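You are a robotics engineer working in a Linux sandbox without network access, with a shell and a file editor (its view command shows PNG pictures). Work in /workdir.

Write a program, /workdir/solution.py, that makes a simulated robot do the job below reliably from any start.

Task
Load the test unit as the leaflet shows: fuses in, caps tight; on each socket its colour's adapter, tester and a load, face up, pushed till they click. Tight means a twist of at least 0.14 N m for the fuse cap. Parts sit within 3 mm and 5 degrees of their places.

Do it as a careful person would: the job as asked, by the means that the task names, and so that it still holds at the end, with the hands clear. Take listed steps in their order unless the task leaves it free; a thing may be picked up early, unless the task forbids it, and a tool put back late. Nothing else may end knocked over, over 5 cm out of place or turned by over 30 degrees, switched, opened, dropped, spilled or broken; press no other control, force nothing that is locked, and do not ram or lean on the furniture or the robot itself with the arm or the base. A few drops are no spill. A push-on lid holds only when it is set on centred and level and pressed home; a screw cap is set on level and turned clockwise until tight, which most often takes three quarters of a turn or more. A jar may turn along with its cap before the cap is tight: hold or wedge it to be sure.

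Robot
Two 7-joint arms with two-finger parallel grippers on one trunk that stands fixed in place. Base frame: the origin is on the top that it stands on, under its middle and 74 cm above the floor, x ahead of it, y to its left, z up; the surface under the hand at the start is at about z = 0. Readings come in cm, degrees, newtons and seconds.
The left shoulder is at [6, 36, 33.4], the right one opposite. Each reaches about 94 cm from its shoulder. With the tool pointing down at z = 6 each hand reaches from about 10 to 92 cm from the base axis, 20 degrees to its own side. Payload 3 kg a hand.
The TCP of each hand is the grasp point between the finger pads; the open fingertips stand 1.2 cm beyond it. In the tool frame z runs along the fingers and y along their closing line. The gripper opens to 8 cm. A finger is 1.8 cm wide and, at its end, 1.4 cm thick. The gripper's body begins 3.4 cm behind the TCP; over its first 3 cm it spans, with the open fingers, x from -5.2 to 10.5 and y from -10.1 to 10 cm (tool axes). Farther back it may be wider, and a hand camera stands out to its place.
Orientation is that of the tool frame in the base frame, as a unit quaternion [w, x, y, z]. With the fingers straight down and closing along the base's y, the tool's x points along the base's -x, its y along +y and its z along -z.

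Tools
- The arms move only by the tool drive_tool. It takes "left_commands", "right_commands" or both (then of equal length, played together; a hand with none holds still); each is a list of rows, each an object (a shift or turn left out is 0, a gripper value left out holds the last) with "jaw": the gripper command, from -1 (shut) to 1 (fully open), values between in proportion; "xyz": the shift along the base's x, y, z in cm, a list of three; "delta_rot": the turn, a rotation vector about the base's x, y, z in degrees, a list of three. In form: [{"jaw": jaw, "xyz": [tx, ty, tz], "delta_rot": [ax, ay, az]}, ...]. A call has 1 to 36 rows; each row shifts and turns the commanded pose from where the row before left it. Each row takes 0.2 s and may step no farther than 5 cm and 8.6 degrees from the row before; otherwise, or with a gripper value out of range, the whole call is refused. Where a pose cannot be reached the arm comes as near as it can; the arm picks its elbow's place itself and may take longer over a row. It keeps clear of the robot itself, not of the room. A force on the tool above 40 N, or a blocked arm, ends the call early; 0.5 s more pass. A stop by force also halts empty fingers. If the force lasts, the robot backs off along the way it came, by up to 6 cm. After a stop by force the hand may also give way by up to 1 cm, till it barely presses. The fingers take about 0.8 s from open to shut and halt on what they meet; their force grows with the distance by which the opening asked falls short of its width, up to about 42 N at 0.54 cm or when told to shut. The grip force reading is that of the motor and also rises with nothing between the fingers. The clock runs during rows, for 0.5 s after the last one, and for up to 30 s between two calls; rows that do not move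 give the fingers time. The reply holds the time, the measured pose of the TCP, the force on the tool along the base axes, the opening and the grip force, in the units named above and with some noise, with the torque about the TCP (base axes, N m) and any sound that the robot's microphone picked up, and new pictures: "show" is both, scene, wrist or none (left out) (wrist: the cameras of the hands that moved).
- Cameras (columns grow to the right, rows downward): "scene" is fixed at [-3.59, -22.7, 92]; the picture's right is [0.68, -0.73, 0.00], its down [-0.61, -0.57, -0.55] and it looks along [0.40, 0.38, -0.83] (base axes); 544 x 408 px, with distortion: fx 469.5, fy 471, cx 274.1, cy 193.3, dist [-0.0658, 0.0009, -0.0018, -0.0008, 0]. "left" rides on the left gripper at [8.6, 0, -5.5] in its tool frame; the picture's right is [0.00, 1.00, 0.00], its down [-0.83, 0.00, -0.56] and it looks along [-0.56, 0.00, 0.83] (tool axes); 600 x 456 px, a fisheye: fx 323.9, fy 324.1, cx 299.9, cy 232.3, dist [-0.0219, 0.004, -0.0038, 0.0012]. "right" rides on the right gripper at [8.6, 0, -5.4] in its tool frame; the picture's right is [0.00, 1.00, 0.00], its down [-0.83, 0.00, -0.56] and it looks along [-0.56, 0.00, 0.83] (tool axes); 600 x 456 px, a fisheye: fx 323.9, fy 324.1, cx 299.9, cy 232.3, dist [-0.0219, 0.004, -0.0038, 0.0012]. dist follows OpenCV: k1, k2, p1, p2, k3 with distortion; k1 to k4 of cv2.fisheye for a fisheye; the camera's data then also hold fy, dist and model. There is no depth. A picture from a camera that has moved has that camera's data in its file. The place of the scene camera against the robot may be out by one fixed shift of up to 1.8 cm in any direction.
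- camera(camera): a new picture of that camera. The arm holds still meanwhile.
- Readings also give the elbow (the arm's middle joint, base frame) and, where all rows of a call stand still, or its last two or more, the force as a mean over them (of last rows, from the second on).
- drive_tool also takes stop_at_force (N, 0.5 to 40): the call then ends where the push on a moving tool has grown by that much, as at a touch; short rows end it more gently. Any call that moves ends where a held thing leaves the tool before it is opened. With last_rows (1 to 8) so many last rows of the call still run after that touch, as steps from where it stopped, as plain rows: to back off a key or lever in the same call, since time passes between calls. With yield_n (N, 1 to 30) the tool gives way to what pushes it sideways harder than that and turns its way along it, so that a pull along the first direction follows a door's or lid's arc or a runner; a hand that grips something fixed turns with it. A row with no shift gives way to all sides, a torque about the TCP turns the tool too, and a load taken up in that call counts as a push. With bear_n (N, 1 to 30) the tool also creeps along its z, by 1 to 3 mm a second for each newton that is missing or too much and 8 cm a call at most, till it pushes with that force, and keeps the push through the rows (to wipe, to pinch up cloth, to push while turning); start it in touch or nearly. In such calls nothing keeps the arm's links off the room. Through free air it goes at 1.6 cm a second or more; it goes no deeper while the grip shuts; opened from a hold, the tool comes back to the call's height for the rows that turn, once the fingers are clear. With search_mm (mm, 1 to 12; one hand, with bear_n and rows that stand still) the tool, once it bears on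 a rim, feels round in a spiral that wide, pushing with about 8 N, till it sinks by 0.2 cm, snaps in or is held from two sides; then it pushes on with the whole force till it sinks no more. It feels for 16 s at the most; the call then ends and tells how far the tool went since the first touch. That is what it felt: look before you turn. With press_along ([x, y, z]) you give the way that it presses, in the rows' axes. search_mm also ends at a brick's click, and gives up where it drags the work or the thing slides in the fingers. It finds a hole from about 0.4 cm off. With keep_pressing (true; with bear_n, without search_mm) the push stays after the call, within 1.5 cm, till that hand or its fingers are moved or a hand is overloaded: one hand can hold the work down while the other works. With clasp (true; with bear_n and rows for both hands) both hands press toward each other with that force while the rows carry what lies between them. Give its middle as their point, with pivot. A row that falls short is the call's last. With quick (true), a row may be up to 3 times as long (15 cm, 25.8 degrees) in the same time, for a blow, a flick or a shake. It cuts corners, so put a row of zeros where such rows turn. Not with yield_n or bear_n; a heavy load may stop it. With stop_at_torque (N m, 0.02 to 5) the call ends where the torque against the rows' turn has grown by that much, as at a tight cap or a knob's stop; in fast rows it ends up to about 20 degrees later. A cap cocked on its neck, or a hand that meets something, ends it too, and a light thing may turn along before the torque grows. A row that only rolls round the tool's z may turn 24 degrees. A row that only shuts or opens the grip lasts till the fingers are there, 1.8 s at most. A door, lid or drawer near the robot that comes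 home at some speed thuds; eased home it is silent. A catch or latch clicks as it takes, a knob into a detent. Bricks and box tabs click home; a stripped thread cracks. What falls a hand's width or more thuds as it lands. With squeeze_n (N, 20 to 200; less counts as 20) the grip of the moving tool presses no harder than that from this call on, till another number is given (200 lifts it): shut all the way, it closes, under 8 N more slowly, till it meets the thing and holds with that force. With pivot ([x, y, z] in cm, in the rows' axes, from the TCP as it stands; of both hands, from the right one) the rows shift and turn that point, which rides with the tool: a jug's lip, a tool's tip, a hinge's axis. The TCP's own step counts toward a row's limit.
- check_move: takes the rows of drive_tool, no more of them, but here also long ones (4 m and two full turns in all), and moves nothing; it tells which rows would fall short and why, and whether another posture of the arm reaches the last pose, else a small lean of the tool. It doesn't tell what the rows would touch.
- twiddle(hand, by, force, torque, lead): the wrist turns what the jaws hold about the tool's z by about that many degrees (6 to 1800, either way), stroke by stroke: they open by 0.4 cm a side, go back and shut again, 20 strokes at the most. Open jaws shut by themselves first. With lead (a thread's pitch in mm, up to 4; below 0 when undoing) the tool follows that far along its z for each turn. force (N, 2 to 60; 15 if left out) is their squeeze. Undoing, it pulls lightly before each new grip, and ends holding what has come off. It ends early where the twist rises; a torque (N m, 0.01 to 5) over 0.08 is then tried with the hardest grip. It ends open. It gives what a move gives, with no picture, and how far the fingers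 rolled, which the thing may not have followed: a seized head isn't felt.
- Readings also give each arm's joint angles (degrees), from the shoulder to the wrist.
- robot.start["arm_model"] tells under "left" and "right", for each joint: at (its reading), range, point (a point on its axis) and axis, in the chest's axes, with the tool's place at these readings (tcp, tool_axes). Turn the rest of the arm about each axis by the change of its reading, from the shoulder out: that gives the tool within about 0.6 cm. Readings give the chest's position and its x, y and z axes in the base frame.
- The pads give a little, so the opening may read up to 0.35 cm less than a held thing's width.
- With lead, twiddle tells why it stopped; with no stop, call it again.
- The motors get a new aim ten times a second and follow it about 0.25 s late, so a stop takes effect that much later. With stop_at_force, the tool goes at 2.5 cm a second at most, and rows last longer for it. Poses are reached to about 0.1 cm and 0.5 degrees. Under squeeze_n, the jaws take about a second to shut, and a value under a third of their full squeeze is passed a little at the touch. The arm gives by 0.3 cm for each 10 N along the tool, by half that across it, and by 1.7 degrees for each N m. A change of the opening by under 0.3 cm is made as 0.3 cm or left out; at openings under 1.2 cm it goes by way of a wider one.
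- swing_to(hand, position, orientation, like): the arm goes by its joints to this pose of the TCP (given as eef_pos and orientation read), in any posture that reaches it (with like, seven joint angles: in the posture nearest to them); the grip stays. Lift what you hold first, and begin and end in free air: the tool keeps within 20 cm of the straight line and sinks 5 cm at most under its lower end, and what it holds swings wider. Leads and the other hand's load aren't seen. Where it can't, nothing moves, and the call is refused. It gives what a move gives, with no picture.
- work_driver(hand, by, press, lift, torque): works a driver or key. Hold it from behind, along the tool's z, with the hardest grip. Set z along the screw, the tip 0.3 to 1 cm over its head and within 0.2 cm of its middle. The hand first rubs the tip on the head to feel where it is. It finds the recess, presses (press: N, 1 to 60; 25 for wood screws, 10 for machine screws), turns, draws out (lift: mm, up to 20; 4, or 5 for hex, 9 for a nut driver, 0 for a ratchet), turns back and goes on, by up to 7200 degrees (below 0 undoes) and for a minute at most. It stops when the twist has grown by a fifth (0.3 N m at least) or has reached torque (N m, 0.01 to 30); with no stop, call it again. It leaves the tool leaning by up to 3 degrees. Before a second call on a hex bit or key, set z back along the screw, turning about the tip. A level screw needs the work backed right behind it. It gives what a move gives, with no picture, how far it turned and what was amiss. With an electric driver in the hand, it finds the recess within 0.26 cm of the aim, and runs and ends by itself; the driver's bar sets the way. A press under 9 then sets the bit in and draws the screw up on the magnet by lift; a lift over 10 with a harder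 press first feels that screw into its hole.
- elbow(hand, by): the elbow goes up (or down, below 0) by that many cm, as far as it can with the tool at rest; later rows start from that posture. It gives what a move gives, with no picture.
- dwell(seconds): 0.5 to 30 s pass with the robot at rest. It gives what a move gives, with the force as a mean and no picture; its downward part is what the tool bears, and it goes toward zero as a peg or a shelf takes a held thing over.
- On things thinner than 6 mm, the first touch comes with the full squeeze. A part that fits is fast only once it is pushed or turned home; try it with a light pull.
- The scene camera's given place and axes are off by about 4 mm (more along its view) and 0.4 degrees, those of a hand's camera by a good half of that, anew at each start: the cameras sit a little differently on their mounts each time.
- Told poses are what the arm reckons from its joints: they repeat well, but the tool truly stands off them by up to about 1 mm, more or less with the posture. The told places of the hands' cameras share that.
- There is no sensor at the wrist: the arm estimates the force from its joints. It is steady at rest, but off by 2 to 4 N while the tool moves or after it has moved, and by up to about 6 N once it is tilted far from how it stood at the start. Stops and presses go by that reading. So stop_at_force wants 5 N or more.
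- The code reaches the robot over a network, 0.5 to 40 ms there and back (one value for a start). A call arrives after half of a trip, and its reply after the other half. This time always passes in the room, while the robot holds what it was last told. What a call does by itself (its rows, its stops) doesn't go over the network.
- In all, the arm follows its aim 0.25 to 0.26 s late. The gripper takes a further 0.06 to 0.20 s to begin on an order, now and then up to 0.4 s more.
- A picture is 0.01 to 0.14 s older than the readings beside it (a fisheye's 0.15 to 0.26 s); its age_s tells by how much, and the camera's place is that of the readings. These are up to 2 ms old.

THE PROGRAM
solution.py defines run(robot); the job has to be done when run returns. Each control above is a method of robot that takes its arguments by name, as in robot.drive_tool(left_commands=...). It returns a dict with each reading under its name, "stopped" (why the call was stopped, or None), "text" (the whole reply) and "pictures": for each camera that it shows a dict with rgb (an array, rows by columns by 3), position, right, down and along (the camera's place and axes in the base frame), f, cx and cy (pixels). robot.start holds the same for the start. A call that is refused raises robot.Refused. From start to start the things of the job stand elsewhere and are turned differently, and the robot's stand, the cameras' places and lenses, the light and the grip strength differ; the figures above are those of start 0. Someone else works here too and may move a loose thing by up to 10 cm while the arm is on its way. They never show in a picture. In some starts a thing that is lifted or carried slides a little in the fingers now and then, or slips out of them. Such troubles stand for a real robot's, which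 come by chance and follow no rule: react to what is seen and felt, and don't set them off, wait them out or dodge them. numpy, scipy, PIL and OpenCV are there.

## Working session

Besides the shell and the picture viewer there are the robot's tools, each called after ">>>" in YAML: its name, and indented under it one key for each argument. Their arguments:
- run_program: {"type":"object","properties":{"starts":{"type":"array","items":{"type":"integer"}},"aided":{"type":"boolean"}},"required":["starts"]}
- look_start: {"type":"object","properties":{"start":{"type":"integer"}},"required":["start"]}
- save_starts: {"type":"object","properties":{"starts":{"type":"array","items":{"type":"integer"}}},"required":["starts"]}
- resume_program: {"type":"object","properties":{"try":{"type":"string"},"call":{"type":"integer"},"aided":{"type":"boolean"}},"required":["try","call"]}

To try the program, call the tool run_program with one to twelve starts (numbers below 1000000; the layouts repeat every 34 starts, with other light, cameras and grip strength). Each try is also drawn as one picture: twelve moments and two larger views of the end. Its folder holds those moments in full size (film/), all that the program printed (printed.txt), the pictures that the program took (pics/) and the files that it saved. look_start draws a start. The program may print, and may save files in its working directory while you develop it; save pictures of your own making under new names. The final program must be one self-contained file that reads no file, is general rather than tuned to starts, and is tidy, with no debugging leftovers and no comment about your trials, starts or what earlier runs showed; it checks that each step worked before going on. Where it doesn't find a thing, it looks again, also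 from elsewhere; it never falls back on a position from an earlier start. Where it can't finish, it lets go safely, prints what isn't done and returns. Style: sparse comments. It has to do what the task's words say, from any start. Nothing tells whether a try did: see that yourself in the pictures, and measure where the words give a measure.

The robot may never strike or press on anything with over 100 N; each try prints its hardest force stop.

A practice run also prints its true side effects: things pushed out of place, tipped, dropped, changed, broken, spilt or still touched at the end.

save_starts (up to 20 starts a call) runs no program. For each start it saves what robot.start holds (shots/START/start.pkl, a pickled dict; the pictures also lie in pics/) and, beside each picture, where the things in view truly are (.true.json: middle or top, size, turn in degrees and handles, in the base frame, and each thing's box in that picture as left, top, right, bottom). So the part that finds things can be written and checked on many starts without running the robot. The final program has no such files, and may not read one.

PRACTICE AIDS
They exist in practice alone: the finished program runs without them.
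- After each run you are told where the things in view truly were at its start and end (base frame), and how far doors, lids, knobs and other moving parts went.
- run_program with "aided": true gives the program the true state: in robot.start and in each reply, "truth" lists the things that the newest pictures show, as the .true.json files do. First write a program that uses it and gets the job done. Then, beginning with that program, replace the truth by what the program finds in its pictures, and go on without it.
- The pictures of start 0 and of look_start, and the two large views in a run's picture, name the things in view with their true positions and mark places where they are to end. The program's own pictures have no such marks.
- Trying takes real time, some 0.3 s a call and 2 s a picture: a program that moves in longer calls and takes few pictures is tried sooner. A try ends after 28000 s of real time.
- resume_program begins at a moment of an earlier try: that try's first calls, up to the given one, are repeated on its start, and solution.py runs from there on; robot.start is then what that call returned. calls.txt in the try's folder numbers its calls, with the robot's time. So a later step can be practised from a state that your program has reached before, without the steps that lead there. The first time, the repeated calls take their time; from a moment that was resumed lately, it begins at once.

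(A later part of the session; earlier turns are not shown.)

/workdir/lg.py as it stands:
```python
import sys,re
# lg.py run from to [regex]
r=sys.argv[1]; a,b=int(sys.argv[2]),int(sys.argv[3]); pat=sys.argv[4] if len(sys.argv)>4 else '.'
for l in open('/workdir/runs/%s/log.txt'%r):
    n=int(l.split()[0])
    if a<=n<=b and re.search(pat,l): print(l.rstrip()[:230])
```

>>> run_program:
  starts: [60,62,65,41,57,44,45,50,58,42,43,38]
  aided: true

```text
start 60: the program ran to its end; ended at 1402 s after 908 calls; force stops 0; side effects: none; picture: runs/042_start60/film.png
truly, at the start (base frame, cm): cartridge fuse middle [40.6, 19.8, 1.9], turned 39.0 degrees; cartridge fuse middle [45.9, 12.4, 1.9], turned -109.0 degrees; cartridge fuse middle [36.6, 28.5, 1.9], turned 145.0 degrees; cartridge fuse middle [27.8, 21.4, 1.9], turned -98.0 degrees; power adapter middle [38.0, 39.8, 1.6], turned -85.0 degrees; usb tester middle [27.6, -12.7, 0.8], turned -110.0 degrees; load resistor middle [23.8, -2.8, 1.0], turned -84.0 degrees; fuse cap middle [8.6, 9.2, 1.4], turned 152.0 degrees; power adapter middle [29.0, 40.2, 1.6], turned -93.0 degrees; usb tester middle [25.4, 6.3, 0.8], turned -71.0 degrees; load resistor middle [39.6, -12.9, 1.0], turned -104.0 degrees; fuse cap middle [40.9, 14.8, 1.4], turned 151.0 degrees; power adapter middle [38.4, 47.0, 1.6], turned -87.0 degrees; usb tester middle [32.4, -5.0, 0.8], turned -83.0 degrees; load resistor middle [43.0, 1.3, 1.0], turned -87.0 degrees; fuse cap middle [54.6, 45.3, 1.4], turned -48.0 degrees
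truly, at the end (base frame, cm): power adapter middle [43.3, 31.3, 3.2], turned -90.0 degrees; usb tester middle [37.7, 31.2, 3.2], turned -90.0 degrees; load resistor middle [32.8, 31.2, 3.1], turned -90.0 degrees; fuse cap middle [49.7, 23.8, 7.2], turned 152.0 degrees; power adapter middle [43.3, 23.8, 3.2], turned -90.0 degrees; usb tester middle [37.7, 23.7, 3.1], turned -90.0 degrees; load resistor middle [32.8, 23.8, 3.1], turned -90.0 degrees; fuse cap middle [49.7, 31.3, 7.2], turned 152.0 degrees; power adapter middle [43.3, 16.2, 3.2], turned -90.0 degrees; usb tester middle [37.7, 16.2, 3.2], turned -90.0 degrees; load resistor middle [32.8, 16.2, 3.1], turned -90.0 degrees; fuse cap middle [49.7, 8.8, 7.2], turned -138.0 degrees; power adapter middle [43.3, 8.8, 3.2], turned -90.0 degrees; usb tester middle [37.7, 8.8, 3.2], turned -90.0 degrees; load resistor middle [32.8, 8.8, 3.1], turned -90.0 degrees; fuse cap middle [49.7, 16.3, 7.2], turned 74.0 degrees
blue channel, fuse: the fuse had to be drawn out from between the sockets
blue channel, fuse: the fuse is not where it was
blue channel, fuse: the fuse had to be drawn out from between the sockets
The test unit is loaded.
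end t=1402.3 cpu=168 calls=908

start 62: the program ran to its end; ended at 1264 s after 844 calls; force stops 0; side effects: none; picture: runs/042_start62/film.png
truly, at the start (base frame, cm): cartridge fuse middle [52.8, 44.6, 1.9], turned -141.0 degrees; cartridge fuse middle [40.9, 18.8, 1.9], turned 18.0 degrees; cartridge fuse middle [15.0, 8.7, 1.9], turned -16.0 degrees; cartridge fuse middle [37.1, 5.1, 1.9], turned 71.0 degrees; power adapter middle [37.1, 40.0, 1.6], turned -92.0 degrees; usb tester middle [26.1, -13.1, 0.8], turned -101.0 degrees; load resistor middle [23.8, -2.7, 1.0], turned -80.0 degrees; fuse cap middle [17.4, -1.1, 1.4], turned 14.0 degrees; power adapter middle [26.6, 40.3, 1.6], turned -100.0 degrees; usb tester middle [26.3, 13.6, 0.8], turned -50.0 degrees; load resistor middle [34.7, -12.9, 1.0], turned -108.0 degrees; fuse cap middle [35.1, 20.6, 1.4], turned -151.0 degrees; power adapter middle [38.4, 47.0, 1.6], turned -87.0 degrees; usb tester middle [32.4, -5.7, 0.8], turned -79.0 degrees; load resistor middle [50.1, -2.1, 1.0], turned -80.0 degrees; fuse cap middle [48.3, 58.5, 1.4], turned -15.0 degrees
truly, at the end (base frame, cm): power adapter middle [43.3, 31.2, 3.2], turned -90.0 degrees; usb tester middle [37.7, 31.2, 3.1], turned -90.0 degrees; load resistor middle [32.8, 31.2, 3.1], turned -90.0 degrees; fuse cap middle [49.7, 8.8, 7.2], turned 15.0 degrees; power adapter middle [43.3, 23.7, 3.2], turned -90.0 degrees; usb tester middle [37.7, 23.7, 3.2], turned -90.0 degrees; load resistor middle [32.8, 8.7, 3.0], turned -90.0 degrees; fuse cap middle [49.7, 23.8, 7.2], turned -136.0 degrees; power adapter middle [43.3, 16.2, 3.2], turned -90.0 degrees; usb tester middle [37.7, 16.2, 3.1], turned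 -90.0 degrees; load resistor middle [32.8, 16.2, 3.1], turned -90.0 degrees; fuse cap middle [49.7, 16.3, 7.2], turned -14.0 degrees; power adapter middle [43.3, 8.7, 3.2], turned -90.0 degrees; usb tester middle [37.7, 8.7, 3.1], turned -90.0 degrees; load resistor middle [32.8, 23.7, 3.1], turned -90.0 degrees; fuse cap middle [49.7, 31.3, 7.2], turned -108.0 degrees
blue channel, adapter: the blue adapter is not where it was
green channel, load: something is in the hand's way
The test unit is loaded.
end t=1263.7 cpu=124 calls=844

start 65: the program ran to its end; ended at 1187 s after 831 calls; force stops 0; side effects: none; picture: runs/042_start65/film.png
truly, at the start (base frame, cm): cartridge fuse middle [26.0, 32.9, 1.9], turned 94.0 degrees; cartridge fuse middle [31.7, 28.3, 1.9], turned -100.0 degrees; cartridge fuse middle [44.3, 15.4, 1.9], turned -33.0 degrees; cartridge fuse middle [49.3, 44.6, 1.9], turned -88.0 degrees; power adapter middle [37.0, 39.1, 1.6], turned -88.0 degrees; usb tester middle [15.1, 0.4, 0.8], turned -66.0 degrees; load resistor middle [26.9, -2.6, 1.0], turned -91.0 degrees; fuse cap middle [22.9, 9.8, 1.4], turned 19.0 degrees; power adapter middle [26.8, 40.0, 1.6], turned -93.0 degrees; usb tester middle [30.9, 15.3, 0.8], turned -83.0 degrees; load resistor middle [45.9, -13.4, 1.0], turned -90.0 degrees; fuse cap middle [9.7, 16.2, 1.4], turned -38.0 degrees; power adapter middle [38.4, 47.0, 1.6], turned -87.0 degrees; usb tester middle [35.7, -3.2, 0.8], turned -107.0 degrees; load resistor middle [43.8, -0.3, 1.0], turned -64.0 degrees; fuse cap middle [40.0, 21.3, 1.4], turned -4.0 degrees
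truly, at the end (base frame, cm): power adapter middle [43.3, 31.3, 3.2], turned -90.0 degrees; usb tester middle [37.7, 31.3, 3.2], turned -90.0 degrees; load resistor middle [32.8, 31.3, 3.1], turned -90.0 degrees; fuse cap middle [49.7, 16.3, 7.2], turned 18.0 degrees; power adapter middle [43.3, 23.8, 3.2], turned -90.0 degrees; usb tester middle [37.7, 23.8, 3.2], turned -90.0 degrees; load resistor middle [32.8, 23.8, 3.1], turned -90.0 degrees; fuse cap middle [49.7, 8.8, 7.2], turned 38.0 degrees; power adapter middle [43.3, 16.3, 3.2], turned -90.0 degrees; usb tester middle [37.7, 16.3, 3.2], turned -90.0 degrees; load resistor middle [32.8, 16.3, 3.1], turned -90.0 degrees; fuse cap middle [49.7, 31.3, 7.2], turned -4.0 degrees; power adapter middle [43.3, 8.8, 3.2], turned -90.0 degrees; usb tester middle [37.7, 8.7, 3.2], turned -90.0 degrees; load resistor middle [32.8, 8.8, 3.1], turned -90.0 degrees; fuse cap middle [49.7, 23.8, 7.2], turned 37.0 degrees
blue channel, adapter: the arm stopped: stopped in row 1 (left hand): the held thing left the tool; 
blue channel, adapter: the blue adapter is not where it was
The test unit is loaded.
end t=1187.2 cpu=101 calls=831

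start 41: the program ran to its end; ended at 1612 s after 1079 calls; force stops 0; side effects: none; picture: runs/042_start41/film.png
truly, at the start (base frame, cm): cartridge fuse middle [13.1, -15.6, 1.9], turned -37.0 degrees; cartridge fuse middle [47.7, 7.5, 1.9], turned 14.0 degrees; cartridge fuse middle [26.3, -31.8, 1.9], turned 138.0 degrees; cartridge fuse middle [43.6, -26.4, 1.9], turned 72.0 degrees; power adapter middle [38.8, 0.5, 1.6], turned -85.0 degrees; usb tester middle [20.1, -49.2, 0.8], turned -80.0 degrees; load resistor middle [22.0, -43.9, 1.0], turned -79.0 degrees; fuse cap middle [22.2, -37.4, 1.4], turned -33.0 degrees; power adapter middle [28.6, 0.0, 1.6], turned -94.0 degrees; usb tester middle [33.6, -27.8, 0.8], turned -78.0 degrees; load resistor middle [37.5, -52.6, 1.0], turned -109.0 degrees; fuse cap middle [28.7, -52.4, 1.4], turned -69.0 degrees; power adapter middle [38.4, 7.0, 1.6], turned -87.0 degrees; usb tester middle [31.0, -42.9, 0.8], turned -76.0 degrees; load resistor middle [43.4, -41.2, 1.0], turned -75.0 degrees; fuse cap middle [54.2, 12.5, 1.4], turned -6.0 degrees
truly, at the end (base frame, cm): cartridge fuse middle [49.7, -8.7, 6.1], turned 14.0 degrees; power adapter middle [43.3, -8.7, 3.2], turned -90.0 degrees; usb tester middle [37.7, -8.7, 3.1], turned -90.0 degrees; load resistor middle [32.8, -31.3, 3.1], turned -90.0 degrees; fuse cap middle [49.7, -31.2, 7.2], turned -33.0 degrees; power adapter middle [43.3, -16.2, 3.2], turned -90.0 degrees; usb tester middle [37.7, -16.2, 3.1], turned -90.0 degrees; load resistor middle [32.8, -16.3, 3.0], turned -90.0 degrees; fuse cap middle [49.7, -23.7, 7.2], turned -40.0 degrees; power adapter middle [43.3, -23.7, 3.2], turned -90.0 degrees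; usb tester middle [37.7, -23.7, 3.1], turned -90.0 degrees; load resistor middle [32.8, -23.7, 3.1], turned -90.0 degrees; fuse cap middle [49.7, -16.2, 7.2], turned 51.0 degrees; power adapter middle [43.3, -31.2, 3.2], turned -90.0 degrees; usb tester middle [37.7, -31.3, 3.1], turned -90.0 degrees; load resistor middle [32.8, -8.8, 3.1], turned -90.0 degrees
yellow channel, adapter: the yellow adapter is not in its place
yellow channel, load: the load slipped out
The test unit is loaded.
end t=1612.0 cpu=215 calls=1079

start 57: the program ran to its end; ended at 1226 s after 866 calls; force stops 0; side effects: none; picture: runs/042_start57/film.png
truly, at the start (base frame, cm): cartridge fuse middle [46.2, 54.1, 1.9], turned 105.0 degrees; cartridge fuse middle [29.6, 19.8, 1.9], turned 173.0 degrees; cartridge fuse middle [13.8, 20.9, 1.9], turned -116.0 degrees; cartridge fuse middle [44.5, 36.2, 1.9], turned 75.0 degrees; power adapter middle [37.9, 39.4, 1.6], turned -93.0 degrees; usb tester middle [21.0, -8.6, 0.8], turned -88.0 degrees; load resistor middle [14.4, 7.8, 1.0], turned -72.0 degrees; fuse cap middle [38.2, 23.2, 1.4], turned 122.0 degrees; power adapter middle [27.9, 40.6, 1.6], turned -98.0 degrees; usb tester middle [28.3, 11.4, 0.8], turned -54.0 degrees; load resistor middle [35.9, -10.3, 1.0], turned -63.0 degrees; fuse cap middle [42.6, 14.6, 1.4], turned 63.0 degrees; power adapter middle [37.8, 45.6, 1.6], turned -88.0 degrees; usb tester middle [31.9, -3.8, 0.8], turned -83.0 degrees; load resistor middle [43.0, -1.3, 1.0], turned -104.0 degrees; fuse cap middle [35.8, 14.2, 1.4], turned -134.0 degrees
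truly, at the end (base frame, cm): power adapter middle [43.3, 31.3, 3.2], turned -90.0 degrees; usb tester middle [37.7, 31.2, 3.2], turned -90.0 degrees; load resistor middle [32.8, 31.2, 3.1], turned -90.0 degrees; fuse cap middle [49.7, 31.3, 7.2], turned 123.0 degrees; power adapter middle [43.3, 23.8, 3.2], turned -90.0 degrees; usb tester middle [37.7, 23.8, 3.2], turned -90.0 degrees; load resistor middle [32.8, 16.3, 3.1], turned -90.0 degrees; fuse cap middle [49.7, 8.8, 7.2], turned 64.0 degrees; power adapter middle [43.3, 16.3, 3.2], turned -90.0 degrees; usb tester middle [37.7, 16.3, 3.2], turned -90.0 degrees; load resistor middle [32.8, 8.7, 3.0], turned -90.0 degrees; fuse cap middle [49.7, 23.8, 7.2], turned -134.0 degrees; power adapter middle [43.3, 8.8, 3.2], turned -90.0 degrees; usb tester middle [37.7, 8.7, 3.1], turned -90.0 degrees; load resistor middle [32.8, 23.8, 3.1], turned -90.0 degrees; fuse cap middle [49.7, 16.3, 7.2], turned 30.0 degrees
The test unit is loaded.
end t=1226.3 cpu=94 calls=866

start 44: the program ran to its end; ended at 1086 s after 732 calls; force stops 0; side effects: none; picture: runs/042_start44/film.png
truly, at the start (base frame, cm): cartridge fuse middle [53.7, 45.7, 1.9], turned 103.0 degrees; cartridge fuse middle [21.8, 14.8, 1.9], turned 118.0 degrees; cartridge fuse middle [27.1, 12.3, 1.9], turned 166.0 degrees; cartridge fuse middle [41.1, 18.5, 1.9], turned 47.0 degrees; power adapter middle [38.7, 40.1, 1.6], turned -83.0 degrees; usb tester middle [13.3, 3.4, 0.8], turned -66.0 degrees; load resistor middle [23.0, -2.5, 1.0], turned -86.0 degrees; fuse cap middle [39.2, 9.8, 1.4], turned -173.0 degrees; power adapter middle [30.2, 40.4, 1.6], turned -89.0 degrees; usb tester middle [22.7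, 7.3, 0.8], turned -94.0 degrees; load resistor middle [48.3, -13.6, 1.0], turned -87.0 degrees; fuse cap middle [28.4, 25.9, 1.4], turned 107.0 degrees; power adapter middle [37.2, 46.5, 1.6], turned -91.0 degrees; usb tester middle [32.9, -2.2, 0.8], turned -86.0 degrees; load resistor middle [53.7, -5.8, 1.0], turned -113.0 degrees; fuse cap middle [39.8, 56.1, 1.4], turned 51.0 degrees
truly, at the end (base frame, cm): cartridge fuse middle [49.7, 8.8, 6.1], turned -169.0 degrees; power adapter middle [43.3, 31.3, 3.2], turned -90.0 degrees; usb tester middle [37.7, 31.3, 3.1], turned -90.0 degrees; load resistor middle [32.8, 31.3, 3.1], turned -90.0 degrees; fuse cap middle [49.7, 31.3, 7.2], turned -173.0 degrees; power adapter middle [43.3, 23.8, 3.2], turned -90.0 degrees; usb tester middle [37.7, 23.8, 3.2], turned -90.0 degrees; load resistor middle [32.8, 23.8, 3.1], turned -90.0 degrees; fuse cap middle [49.7, 23.8, 7.2], turned 106.0 degrees; power adapter middle [43.3, 16.3, 3.2], turned -90.0 degrees; usb tester middle [37.7, 16.3, 3.1], turned -90.0 degrees; load resistor middle [32.8, 8.8, 3.1], turned -90.0 degrees; fuse cap middle [49.7, 16.3, 7.2], turned 6.0 degrees; power adapter middle [43.3, 8.8, 3.2], turned -90.0 degrees; usb tester middle [37.7, 8.8, 3.2], turned -90.0 degrees; load resistor middle [32.8, 16.3, 3.0], turned -90.0 degrees
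blue channel, cap: no room to take the cap
blue channel, cap: no room to take the cap
blue channel, cap: no room to take the cap
blue channel, cap: no room to take the cap
blue channel, cap: no room to take the cap
Not done: cap of the blue channel
end t=1086.3 cpu=129 calls=732

start 45: the program ran to its end; ended at 1201 s after 834 calls; force stops 2, the hardest at 40 N; side effects: none; picture: runs/042_start45/film.png
truly, at the start (base frame, cm): cartridge fuse middle [40.1, -10.6, 1.9], turned -105.0 degrees; cartridge fuse middle [7.9, -15.6, 1.9], turned 68.0 degrees; cartridge fuse middle [38.8, -27.2, 1.9], turned -44.0 degrees; cartridge fuse middle [43.2, -13.8, 1.9], turned 146.0 degrees; power adapter middle [38.0, -0.2, 1.6], turned -85.0 degrees; usb tester middle [24.6, -49.9, 0.8], turned -82.0 degrees; load resistor middle [20.9, -44.1, 1.0], turned -83.0 degrees; fuse cap middle [17.6, -9.3, 1.4], turned 133.0 degrees; power adapter middle [28.6, 0.0, 1.6], turned -94.0 degrees; usb tester middle [25.6, -28.1, 0.8], turned -89.0 degrees; load resistor middle [34.0, -51.9, 1.0], turned -123.0 degrees; fuse cap middle [27.5, -34.5, 1.4], turned -178.0 degrees; power adapter middle [38.4, 7.0, 1.6], turned -87.0 degrees; usb tester middle [34.6, -43.0, 0.8], turned -76.0 degrees; load resistor middle [48.2, -42.2, 1.0], turned -89.0 degrees; fuse cap middle [31.6, -8.0, 1.4], turned -133.0 degrees
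truly, at the end (base frame, cm): cartridge fuse middle [49.7, -16.2, 6.1], turned -104.0 degrees; cartridge fuse middle [49.7, -8.7, 6.1], turned -44.0 degrees; cartridge fuse middle [49.7, -23.7, 6.1], turned 146.0 degrees; power adapter middle [43.3, -8.7, 3.2], turned -90.0 degrees; usb tester middle [37.7, -8.7, 3.1], turned -90.0 degrees; load resistor middle [32.8, -16.2, 3.1], turned -90.0 degrees; fuse cap middle [49.7, -23.7, 7.2], turned 132.0 degrees; power adapter middle [43.3, -16.2, 3.2], turned -90.0 degrees; usb tester middle [37.7, -16.2, 3.2], turned -90.0 degrees; load resistor middle [32.8, -31.2, 3.2], turned -90.0 degrees; fuse cap middle [49.7, -31.2, 7.2], turned -178.0 degrees; power adapter middle [43.3, -23.7, 3.2], turned -90.0 degrees; usb tester middle [37.7, -23.7, 3.1], turned -90.0 degrees; load resistor middle [32.8, -23.7, 3.0], turned -90.0 degrees; fuse cap middle [49.7, -16.2, 7.2], turned -179.0 degrees; power adapter middle [43.3, -31.2, 3.2], turned -90.0 degrees
green channel, load: the load is not where it was
green channel, load: the load is not where it was
The test unit is loaded.
end t=1200.7 cpu=103 calls=834

start 50: the program ran to its end; ended at 1255 s after 882 calls; force stops 1, the hardest at 40 N; side effects: none; picture: runs/042_start50/film.png
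truly, at the start (base frame, cm): cartridge fuse middle [26.2, -23.7, 1.9], turned -123.0 degrees; cartridge fuse middle [43.0, -12.4, 1.9], turned 65.0 degrees; cartridge fuse middle [42.9, -15.7, 1.9], turned -59.0 degrees; power adapter middle [38.0, 0.0, 1.6], turned -96.0 degrees; usb tester middle [22.0, -51.5, 0.8], turned -93.0 degrees; load resistor middle [25.7, -43.7, 1.0], turned -84.0 degrees; power adapter middle [28.6, 0.0, 1.6], turned -94.0 degrees; usb tester middle [18.3, -28.9, 0.8], turned -113.0 degrees; load resistor middle [33.9, -49.4, 1.0], turned -118.0 degrees; power adapter middle [38.9, 6.7, 1.6], turned -84.0 degrees; usb tester middle [36.3, -43.0, 0.8], turned -86.0 degrees; load resistor middle [34.4, -31.0, 1.0], turned -75.0 degrees; fuse cap middle [60.0, 11.6, 1.4], turned -115.0 degrees; power adapter middle [27.6, 6.4, 1.6], turned -91.0 degrees; usb tester middle [31.2, -36.6, 0.8], turned -85.0 degrees; load resistor middle [45.3, -42.7, 1.0], turned -117.0 degrees
truly, at the end (base frame, cm): cartridge fuse middle [49.7, -23.8, 6.1], turned 66.0 degrees; cartridge fuse middle [49.7, -31.3, 6.1], turned -58.0 degrees; power adapter middle [43.3, -8.7, 3.2], turned -90.0 degrees; usb tester middle [37.7, -8.7, 3.2], turned -90.0 degrees; load resistor middle [32.8, -23.7, 3.0], turned -90.0 degrees; fuse cap middle [49.7, -31.2, 7.2], turned -118.0 degrees; power adapter middle [43.3, -16.2, 3.2], turned -90.0 degrees; usb tester middle [37.7, -16.2, 3.1], turned -90.0 degrees; load resistor middle [32.8, -8.7, 3.1], turned -90.0 degrees; fuse cap middle [49.7, -23.7, 7.2], turned -105.0 degrees; power adapter middle [43.3, -23.7, 3.2], turned -90.0 degrees; usb tester middle [37.7, -23.7, 3.1], turned -90.0 degrees; load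 resistor middle [32.8, -16.2, 3.0], turned -90.0 degrees; fuse cap middle [49.7, -16.2, 7.2], turned -55.0 degrees; power adapter middle [43.3, -31.2, 3.2], turned -90.0 degrees; usb tester middle [37.7, -31.2, 3.1], turned -90.0 degrees
blue channel, tester: the blue tester is not where it was
The test unit is loaded.
end t=1255.2 cpu=100 calls=882

start 58: the program ran to its end; ended at 1053 s after 752 calls; force stops 0; side effects: none; picture: runs/042_start58/film.png
truly, at the start (base frame, cm): cartridge fuse middle [15.3, -29.8, 1.9], turned -143.0 degrees; cartridge fuse middle [37.1, -12.9, 1.9], turned -56.0 degrees; cartridge fuse middle [54.3, 8.7, 1.9], turned 167.0 degrees; power adapter middle [37.3, -0.9, 1.6], turned -89.0 degrees; usb tester middle [23.6, -45.4, 0.8], turned -111.0 degrees; load resistor middle [33.4, -30.5, 1.0], turned -68.0 degrees; fuse cap middle [28.1, -22.3, 1.4], turned 153.0 degrees; power adapter middle [28.6, 0.0, 1.6], turned -94.0 degrees; usb tester middle [23.2, -33.6, 0.8], turned -79.0 degrees; load resistor middle [36.9, -48.8, 1.0], turned -85.0 degrees; power adapter middle [38.2, 6.9, 1.6], turned -91.0 degrees; usb tester middle [34.7, -42.5, 0.8], turned -94.0 degrees; load resistor middle [47.4, -42.1, 1.0], turned -70.0 degrees; fuse cap middle [42.6, -20.6, 1.4], turned 17.0 degrees; power adapter middle [29.0, 7.2, 1.6], turned -93.0 degrees; usb tester middle [41.7, -31.2, 0.8], turned -94.0 degrees
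truly, at the end (base frame, cm): cartridge fuse middle [15.3, -29.8, 1.9], turned -143.0 degrees; cartridge fuse middle [49.7, -16.3, 6.1], turned -57.0 degrees; cartridge fuse middle [49.7, -23.8, 6.1], turned -147.0 degrees; power adapter middle [43.3, -8.8, 3.2], turned -90.0 degrees; usb tester middle [37.7, -8.8, 3.1], turned -90.0 degrees; load resistor middle [32.8, -16.3, 3.0], turned -90.0 degrees; fuse cap middle [49.7, -16.2, 7.2], turned 168.0 degrees; power adapter middle [43.3, -16.3, 3.2], turned -90.0 degrees; usb tester middle [37.7, -16.3, 3.1], turned -90.0 degrees; load resistor middle [32.8, -31.3, 3.0], turned -90.0 degrees; fuse cap middle [49.7, -8.7, 7.2], turned -152.0 degrees; power adapter middle [43.3, -23.8, 3.2], turned -90.0 degrees; usb tester middle [37.7, -23.8, 3.1], turned -90.0 degrees; load resistor middle [32.8, -23.8, 2.9], turned -90.0 degrees; fuse cap middle [14.5, -0.9, 1.4], turned -14.0 degrees; power adapter middle [43.3, -31.3, 3.2], turned -90.0 degrees
blue channel, fuse: no room to take the fuse
blue channel, fuse: no room to take the fuse
blue channel, fuse: no room to take the fuse
blue channel, fuse: no room to take the fuse
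blue channel, fuse: no room to take the fuse
Not done: fuse of the blue channel, cap of the blue channel
end t=1053.5 cpu=98 calls=752

start 42: the program ran to its end; ended at 1300 s after 940 calls; force stops 1, the hardest at 40 N; side effects: none; picture: runs/042_start42/film.png
truly, at the start (base frame, cm): cartridge fuse middle [12.1, 19.1, 1.9], turned -105.0 degrees; cartridge fuse middle [43.3, 54.9, 1.9], turned 12.0 degrees; cartridge fuse middle [22.1, 17.6, 1.9], turned 42.0 degrees; cartridge fuse middle [37.8, 20.5, 1.9], turned 72.0 degrees; power adapter middle [38.0, 40.3, 1.6], turned -83.0 degrees; usb tester middle [23.7, -11.5, 0.8], turned -113.0 degrees; load resistor middle [25.4, -2.9, 1.0], turned -70.0 degrees; fuse cap middle [12.6, 4.0, 1.4], turned 103.0 degrees; power adapter middle [28.6, 40.0, 1.6], turned -94.0 degrees; usb tester middle [18.6, 11.9, 0.8], turned -63.0 degrees; load resistor middle [35.1, -11.9, 1.0], turned -92.0 degrees; fuse cap middle [17.1, 39.1, 1.4], turned -176.0 degrees; power adapter middle [38.4, 47.0, 1.6], turned -87.0 degrees; usb tester middle [45.0, -3.0, 0.8], turned -70.0 degrees; load resistor middle [33.5, 8.8, 1.0], turned -53.0 degrees; fuse cap middle [38.5, 26.0, 1.4], turned -47.0 degrees
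truly, at the end (base frame, cm): power adapter middle [43.3, 31.3, 3.2], turned -90.0 degrees; usb tester middle [37.7, 31.3, 3.2], turned -90.0 degrees; load resistor middle [32.8, 23.8, 3.1], turned -90.0 degrees; fuse cap middle [49.7, 23.8, 7.2], turned 134.0 degrees; power adapter middle [43.3, 23.8, 3.2], turned -90.0 degrees; usb tester middle [37.7, 23.8, 3.1], turned -90.0 degrees; load resistor middle [32.8, 8.8, 3.1], turned -90.0 degrees; fuse cap middle [49.7, 8.8, 7.2], turned 157.0 degrees; power adapter middle [43.3, 16.3, 3.2], turned -90.0 degrees; usb tester middle [37.7, 16.3, 3.2], turned -90.0 degrees; load resistor middle [32.8, 16.3, 3.1], turned -90.0 degrees; fuse cap middle [49.7, 31.3, 7.2], turned -47.0 degrees; power adapter middle [43.3, 8.8, 3.2], turned -90.0 degrees; usb tester middle [37.7, 8.8, 3.2], turned -90.0 degrees; load resistor middle [32.8, 31.2, 3.1], turned -90.0 degrees; fuse cap middle [49.7, 16.3, 7.2], turned 104.0 degrees
blue channel, load: the load slipped out
The test unit is loaded.
end t=1300.4 cpu=94 calls=940

start 43: the program ran to its end; ended at 1179 s after 841 calls; force stops 0; side effects: none; picture: runs/042_start43/film.png
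truly, at the start (base frame, cm): cartridge fuse middle [24.9, -22.1, 1.9], turned -160.0 degrees; cartridge fuse middle [37.4, -25.8, 1.9], turned -25.0 degrees; cartridge fuse middle [43.9, -11.3, 1.9], turned -20.0 degrees; power adapter middle [38.0, -0.2, 1.6], turned -85.0 degrees; usb tester middle [29.6, -51.9, 0.8], turned -76.0 degrees; load resistor middle [26.1, -43.7, 1.0], turned -88.0 degrees; power adapter middle [27.4, 0.7, 1.6], turned -90.0 degrees; usb tester middle [20.8, -35.0, 0.8], turned -61.0 degrees; load resistor middle [38.4, -52.3, 1.0], turned -65.0 degrees; fuse cap middle [33.2, -11.9, 1.4], turned 178.0 degrees; power adapter middle [38.4, 7.0, 1.6], turned -87.0 degrees; usb tester middle [36.3, -44.4, 0.8], turned -79.0 degrees; load resistor middle [43.2, -38.8, 1.0], turned -90.0 degrees; fuse cap middle [39.3, -33.1, 1.4], turned -71.0 degrees; power adapter middle [29.2, 6.9, 1.6], turned -91.0 degrees; usb tester middle [35.1, -38.5, 0.8], turned -100.0 degrees
truly, at the end (base frame, cm): cartridge fuse middle [49.7, -8.7, 6.1], turned -35.0 degrees; cartridge fuse middle [49.7, -23.7, 6.1], turned -12.0 degrees; power adapter middle [43.3, -8.7, 3.2], turned -90.0 degrees; usb tester middle [37.7, -8.7, 3.1], turned -90.0 degrees; load resistor middle [32.8, -23.8, 3.2], turned -90.0 degrees; fuse cap middle [49.7, -23.7, 7.2], turned -2.0 degrees; power adapter middle [43.3, -16.2, 3.2], turned -90.0 degrees; usb tester middle [37.7, -16.2, 3.1], turned -90.0 degrees; load resistor middle [32.8, -31.2, 3.1], turned -90.0 degrees; fuse cap middle [49.7, -16.2, 7.2], turned 178.0 degrees; power adapter middle [43.3, -23.7, 3.2], turned -90.0 degrees; usb tester middle [37.7, -23.8, 3.2], turned -90.0 degrees; load resistor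 middle [32.8, -16.2, 3.1], turned -90.0 degrees; fuse cap middle [49.7, -31.2, 7.2], turned -116.0 degrees; power adapter middle [43.3, -31.2, 3.2], turned -90.0 degrees; usb tester middle [37.7, -31.2, 3.2], turned -90.0 degrees
yellow channel, load: the load is not where it was
The test unit is loaded.
end t=1178.8 cpu=96 calls=841

start 38: the program ran to its end; ended at 1308 s after 885 calls; force stops 0; side effects: none; picture: runs/042_start38/film.png
truly, at the start (base frame, cm): cartridge fuse middle [18.2, -19.8, 1.9], turned -136.0 degrees; cartridge fuse middle [24.9, -24.7, 1.9], turned -160.0 degrees; cartridge fuse middle [20.4, -53.9, 1.9], turned -153.0 degrees; cartridge fuse middle [35.4, -13.1, 1.9], turned -141.0 degrees; power adapter middle [38.5, 0.8, 1.6], turned -87.0 degrees; usb tester middle [24.4, -44.1, 0.8], turned -67.0 degrees; load resistor middle [29.1, -31.3, 1.0], turned -58.0 degrees; fuse cap middle [41.6, -51.0, 1.4], turned 18.0 degrees; power adapter middle [26.7, 0.1, 1.6], turned -93.0 degrees; usb tester middle [18.7, -26.2, 0.8], turned -63.0 degrees; load resistor middle [34.3, -48.2, 1.0], turned -99.0 degrees; fuse cap middle [30.0, -21.8, 1.4], turned 142.0 degrees; power adapter middle [38.4, 7.0, 1.6], turned -87.0 degrees; usb tester middle [37.0, -32.2, 0.8], turned -101.0 degrees; load resistor middle [48.0, -41.9, 1.0], turned -106.0 degrees; fuse cap middle [49.4, 4.9, 1.4], turned -153.0 degrees
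truly, at the end (base frame, cm): cartridge fuse middle [49.7, -8.8, 6.1], turned -144.0 degrees; power adapter middle [43.3, -8.8, 3.2], turned -90.0 degrees; usb tester middle [37.7, -8.7, 3.2], turned -90.0 degrees; load resistor middle [32.8, -8.7, 3.1], turned -90.0 degrees; fuse cap middle [49.7, -16.2, 7.2], turned 3.0 degrees; power adapter middle [43.3, -16.2, 3.2], turned -90.0 degrees; usb tester middle [37.7, -16.2, 3.1], turned -90.0 degrees; load resistor middle [32.8, -16.2, 3.1], turned -90.0 degrees; fuse cap middle [49.7, -8.7, 7.2], turned 142.0 degrees; power adapter middle [43.3, -23.7, 3.2], turned -90.0 degrees; usb tester middle [37.7, -23.7, 3.1], turned -90.0 degrees; load resistor middle [32.8, -23.7, 3.0], turned -90.0 degrees; fuse cap middle [49.7, -23.7, 7.2], turned -96.0 degrees; power adapter middle [43.3, -31.2, 3.2], turned -90.0 degrees; usb tester middle [37.7, -31.2, 3.1], turned -90.0 degrees; load resistor middle [32.8, -31.2, 3.1], turned -90.0 degrees
blue channel, adapter: the green tester was missed
The test unit is loaded.
end t=1308.3 cpu=124 calls=885
```

```bash
cd /workdir; python3 lg.py 042_start44 300 420 | grep -v -E 'sight|screw' | head -30; echo; python3 lg.py 042_start58 0 130 'stock|pick|put|unreach|PRINT|low' | head -30; echo; python3 lg.py 042_start60 70 190 | cut -c1-150
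```

```text
369 524 seen 0.68 [-0 0.01 -0.12]
370 534 ODD left hand out of reach, approached as far as the arm can: row 12 (row 12: the arm would meet the other arm; short by 0.8 cm and 2.0 degrees)
371 534 REFUSED swing_to it found no way there; nothing moved
372 534 ODD left hand out of reach, approached as far as the arm can: row 1 (row 1: the arm would meet the other arm; short by 3.6 cm and 7.0 degrees)
374 536 ODD left hand out of reach, approached as far as the arm can: row 1 (row 1: the arm would meet the other arm; short by 3.6 cm and 7.0 degrees)
374 536 PRINT blue channel, cap: no room to take the cap
375 544 ODD left hand out of reach, approached as far as the arm can: row 1 (row 1: the arm would meet the other arm; short by 3.6 cm and 7.0 degrees)
376 544 ODD left hand out of reach, approached as far as the arm can: row 1 (row 1: the arm would meet the other arm; short by 3.6 cm and 7.0 degrees)
377 545 ODD left hand out of reach, approached as far as the arm can: row 1 (row 1: the arm would meet the other arm; short by 3.6 cm and 7.0 degrees)
377 545 PRINT blue channel, cap: no room to take the cap
378 553 ODD left hand out of reach, approached as far as the arm can: row 1 (row 1: the arm would meet the other arm; short by 3.6 cm and 7.0 degrees)
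379 554 ODD left hand out of reach, approached as far as the arm can: row 1 (row 1: the arm would meet the other arm; short by 3.6 cm and 7.0 degrees)
380 555 ODD left hand out of reach, approached as far as the arm can: row 1 (row 1: the arm would meet the other arm; short by 3.6 cm and 7.0 degrees)
380 555 PRINT blue channel, cap: no room to take the cap
381 563 ODD left hand out of reach, approached as far as the arm can: row 1 (row 1: the arm would meet the other arm; short by 3.6 cm and 7.0 degrees)
382 564 ODD left hand out of reach, approached as far as the arm can: row 1 (row 1: the arm would meet the other arm; short by 3.6 cm and 7.0 degrees)
383 564 ODD left hand out of reach, approached as far as the arm can: row 1 (row 1: the arm would meet the other arm; short by 3.6 cm and 7.0 degrees)
383 564 PRINT blue channel, cap: no room to take the cap
384 572 ODD left hand out of reach, approached as far as the arm can: row 1 (row 1: the arm would meet the other arm; short by 3.6 cm and 7.0 degrees)
385 572 ODD left hand out of reach, approached as far as the arm can: row 1 (row 1: the arm would meet the other arm; short by 3.6 cm and 7.0 degrees)
386 573 ODD left hand out of reach, approached as far as the arm can: row 1 (row 1: the arm would meet the other arm; short by 3.6 cm and 7.0 degrees)
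386 573 PRINT blue channel, cap: no room to take the cap
386 573 pick red adapter [-7.22 19.98] 4.10 [-3.3 0 1 0 0 0] 5.20 True 0
391 585 low 1 0.88 [-0.01 -0.04 0.11] 0.26
391 585 face 1.90
394 589 shut 4.33 -3.27 1.03
398 592 hand [0 0] 0.65
402 597 probe red adapter [0 0] [0.11 -0.03 0.01] None
404 600 probe red adapter [0 0.14] [0.64 -0.03 0.07] None
405 602 at red adapter [-0.06 -0.03 0.03] snap

20 28 stock 20 {}  0.68
20 28 pick fuse [-28.02 25.53] 0.93 [0 0 3.4 -15 0 0] 2.50 True 0
25 63 low 1 0.80 [0.01 0.22 0.01] 0.07
39 80 pick fuse [-8.04 7.06] 0.77 [0 0 3.4 0 0 0] 2.50 True 0
43 85 low 1 0.76 [0 0.25 0.03] 0.12
57 100 pick fuse [9.21 28.83] 0.93 [0 0 3.4 -45 0 0] 2.50 True 0
61 108 low 1 0.85 [0.14 0.09 0.03] 0.04
80 134 low 2 0.70 [-0.02 0.1 -0.04] -0.17
80 134 pick fuse [-29.88 -9.66] 13.80 [0.43 0.25 2.88 30 65 0] 2.20 False 0
82 136 unreachable [15.68 -29.81 2.92 30.25 65 0]
82 136 pick fuse [-29.88 -9.66] 21.80 [0.43 0.25 2.88 30 65 0] 2.20 False 0
84 138 unreachable [15.68 -29.81 2.92 30.25 65 0]
84 138 pick fuse [-29.88 -9.66] 29.80 [0.43 0.25 2.88 30 65 0] 2.20 False 0
86 140 unreachable [15.68 -29.81 2.92 30.25 65 0]
86 140 pick fuse [-29.88 -9.66] 37.80 [0.43 0.25 2.88 30 65 0] 2.20 False 0
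88 141 unreachable [15.68 -29.81 2.92 30.25 65 0]
88 141 PRINT blue channel, fuse: no room to take the fuse
92 148 low 2 0.72 [0.03 0.03 -0.05] -0.13
92 148 PRINT blue channel, fuse: no room to take the fuse
96 156 low 2 0.77 [0.01 -0.04 0.01] 0.07
96 156 PRINT blue channel, fuse: no room to take the fuse
100 165 low 2 0.76 [0.01 0.01 0.01] -0.03
100 165 PRINT blue channel, fuse: no room to take the fuse
104 173 low 2 0.81 [-0.03 0.01 -0.01] 0.01
104 173 PRINT blue channel, fuse: no room to take the fuse
104 173 pick cap [-28.47 10.32] 1.08 [0 0 2.4 15 8 0] 4.30 True 0
108 181 low 1 0.75 [-0.03 0.21 -0.02] 0.15

71 139 at fuse [0.02 -0.02 0.49]
75 141 sight 0.99 [-0.05 0.03 0.01] 0.01
75 141 seen 88.54 50.07
79 150 low 2 0.80 [0.02 0.02 0.04] 0.07
85 161 PRINT blue channel, fuse: the fuse had to be drawn out from between the sockets
104 180 stock 17 {}  0.54
104 180 pick fuse [8.72 -44.02] 12.19 [-0.5 -0 4.4 -180 55 0] 2.50 False 0
108 212 low 1 0.42 [0.32 0.05 0] 0.07
108 212 PRINT blue channel, fuse: the fuse is not where it was
128 237 stock 17 {}  0.62
133 270 low 2 0.81 [0.02 -0.02 -0.04] -0.10
139 281 PRINT blue channel, fuse: the fuse had to be drawn out from between the sockets
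158 300 stock 17 {} fuse -90 0.61 0.61
158 300 away cap
158 300 pick cap [-4.12 -5.12] 2.27 [0 0 2.9 0 0 0] 4.30 True 0
162 330 low 1 0.44 [-0.1 -0.05 -0.03] 0.13
165 334 shut 2.70 0.02 2.87
168 338 put cap [-30.5 -18] -30.01
172 343 pick fuse [-1.09 -7.41] 2.06 [0 4 1.05 -90 -25 0] 2.50 True -90
177 355 low 1 0.87 [-0.18 0.03 0.01] -2.34
180 359 shut 0.90 -0.00 1.06
185 368 put fuse [-11 0] -0.01
189 374 pick fuse [-11 0] 0.68 [0 0 3.4 0 0 0] 2.50 True 0.00
```

```bash
cd /workdir; for s in 65 41 38 62; do echo == $s; grep -B9 -A5 -E 'PRINT.*(left the tool|not in its place|was missed|hand.s way)' runs/042_start$s/log.txt | cut -c1-170; done
```

```text
== 65
548 758 hand [0 0] 0.47
552 764 probe yellow adapter [0 0] [0.67 -0.02 0.01] None
553 766 at yellow adapter [-0.14 0.01 -0.08] snap
558 770 sight 0.76 [0.06 -0.02 0.09] -0.13
558 770 seen 0.91 [-0.11 -0 0.04]
558 770 pick blue adapter [-16.9 27.31] 8.96 [-1.7 0 1.48 -90 65 0] 8 False 0
563 785 low 1 0.98 [-0.04 -0.29 0.03] 0.84
563 785 face 1.92
566 792 ODD stopped in row 1 (left hand): the held thing left the tool; the commanded pose is now the measured one
566 792 PRINT blue channel, adapter: the arm stopped: stopped in row 1 (left hand): the held thing left the tool; 
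568 794 pick blue adapter [-16.96 26.99] 8.81 [-1.7 0 0.9 -90 60 0] 8 False 0
572 805 low 1 0.25 [-0.16 0.01 0.01] 0.92
572 805 PRINT blue channel, adapter: the blue adapter is not where it was
591 827 stock 9 {}  0.60
591 827 pick blue adapter [-15.77 27.27] 8.96 [-1.7 0 1.48 -90 65 0] 8 False 0
== 41
591 878 shut 4.37 -3.29 0.49
595 880 sight 0.73 [-0.13 -0.11 -0.01] 0.17
595 880 hand [0 0] 0.53
599 886 probe yellow adapter [0 0] [0.69 0 0.12] None
600 889 at yellow adapter [-0.86 -0.02 0.1] None
601 891 at yellow adapter [-0.62 -0.01 0.02] None
602 892 pull [0.98 -0.01 0.01]
606 895 sight 0.77 [-0.05 -0.05 -0.03] -0.09
606 895 seen 0.32 [-0.11 0.06 -0.01]
606 895 PRINT yellow channel, adapter: the yellow adapter is not in its place
624 913 stock 9 {('load', None): 1}  0.59
630 928 stock 8 {('tester', 'red'): 1, ('load', None): 1}  0.59
650 960 stock 10 {}  0.58
650 960 away blue tester
650 960 pick blue tester [-9.9 -15.95] 1.17 [-3.5 0 0.71 0 8 0] 3.90 True 0
== 38
551 817 probe yellow adapter [0 0.14] [0.55 -0.06 0.1] None
552 819 at yellow adapter [-0.13 -0.07 0.04] snap
557 823 sight 0.79 [-0.08 -0.05 0.02] -0.28
557 823 seen 0.91 [-0.1 -0 0.03]
557 823 away green tester
557 823 pick green tester [-8.55 -12.11] 1.92 [-3.5 0 0.6 0 0 0] 3.90 True 0
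561 834 low 1 0.92 [-0.05 -0.03 0.06] 0.28
561 834 face 0.70
564 838 shut 0.00 -3.45 0.56
565 839 PRINT blue channel, adapter: the green tester was missed
586 862 stock 9 {}  0.66
586 862 away green tester
586 862 pick green tester [-4.7 -15.72] 3.45 [-2.15 0 0.6 90 0 0] 8 False 0
591 882 low 1 0.99 [0.17 -0.14 0.03] 0.22
591 882 face 1.63
== 62
715 1036 below 0.94 [-0.1 0.01 0.01] -0.01
715 1036 hand [0 0] 0.58
719 1043 probe load [0 0] [0.41 0.02 -0.05] None
720 1045 at load [-0.22 0.08 -0.16] snap
725 1049 sight 0.82 [-0.03 0.03 0.05] 0.09
725 1049 seen 0.88 [-0.24 -0.03 0.01]
725 1049 pick load [-10.73 -32.81] 5.03 [-3.2 0 1 0 0 0] 3.60 True 0
729 1062 low 1 0.99 [-0.15 0.14 -0.01] 0.04
729 1062 face 0.98
731 1064 PRINT green channel, load: something is in the hand's way
750 1084 stock 3 {}  0.83
750 1084 pick load [7.27 -31.24] 7.68 [-2.4 0 0.59 200 15 0] 5.20 False 0
754 1112 low 1 0.55 [0.15 -0.02 -0] 0.30
754 1112 face 0.98
757 1117 shut 2.76 -2.40 0.58
```

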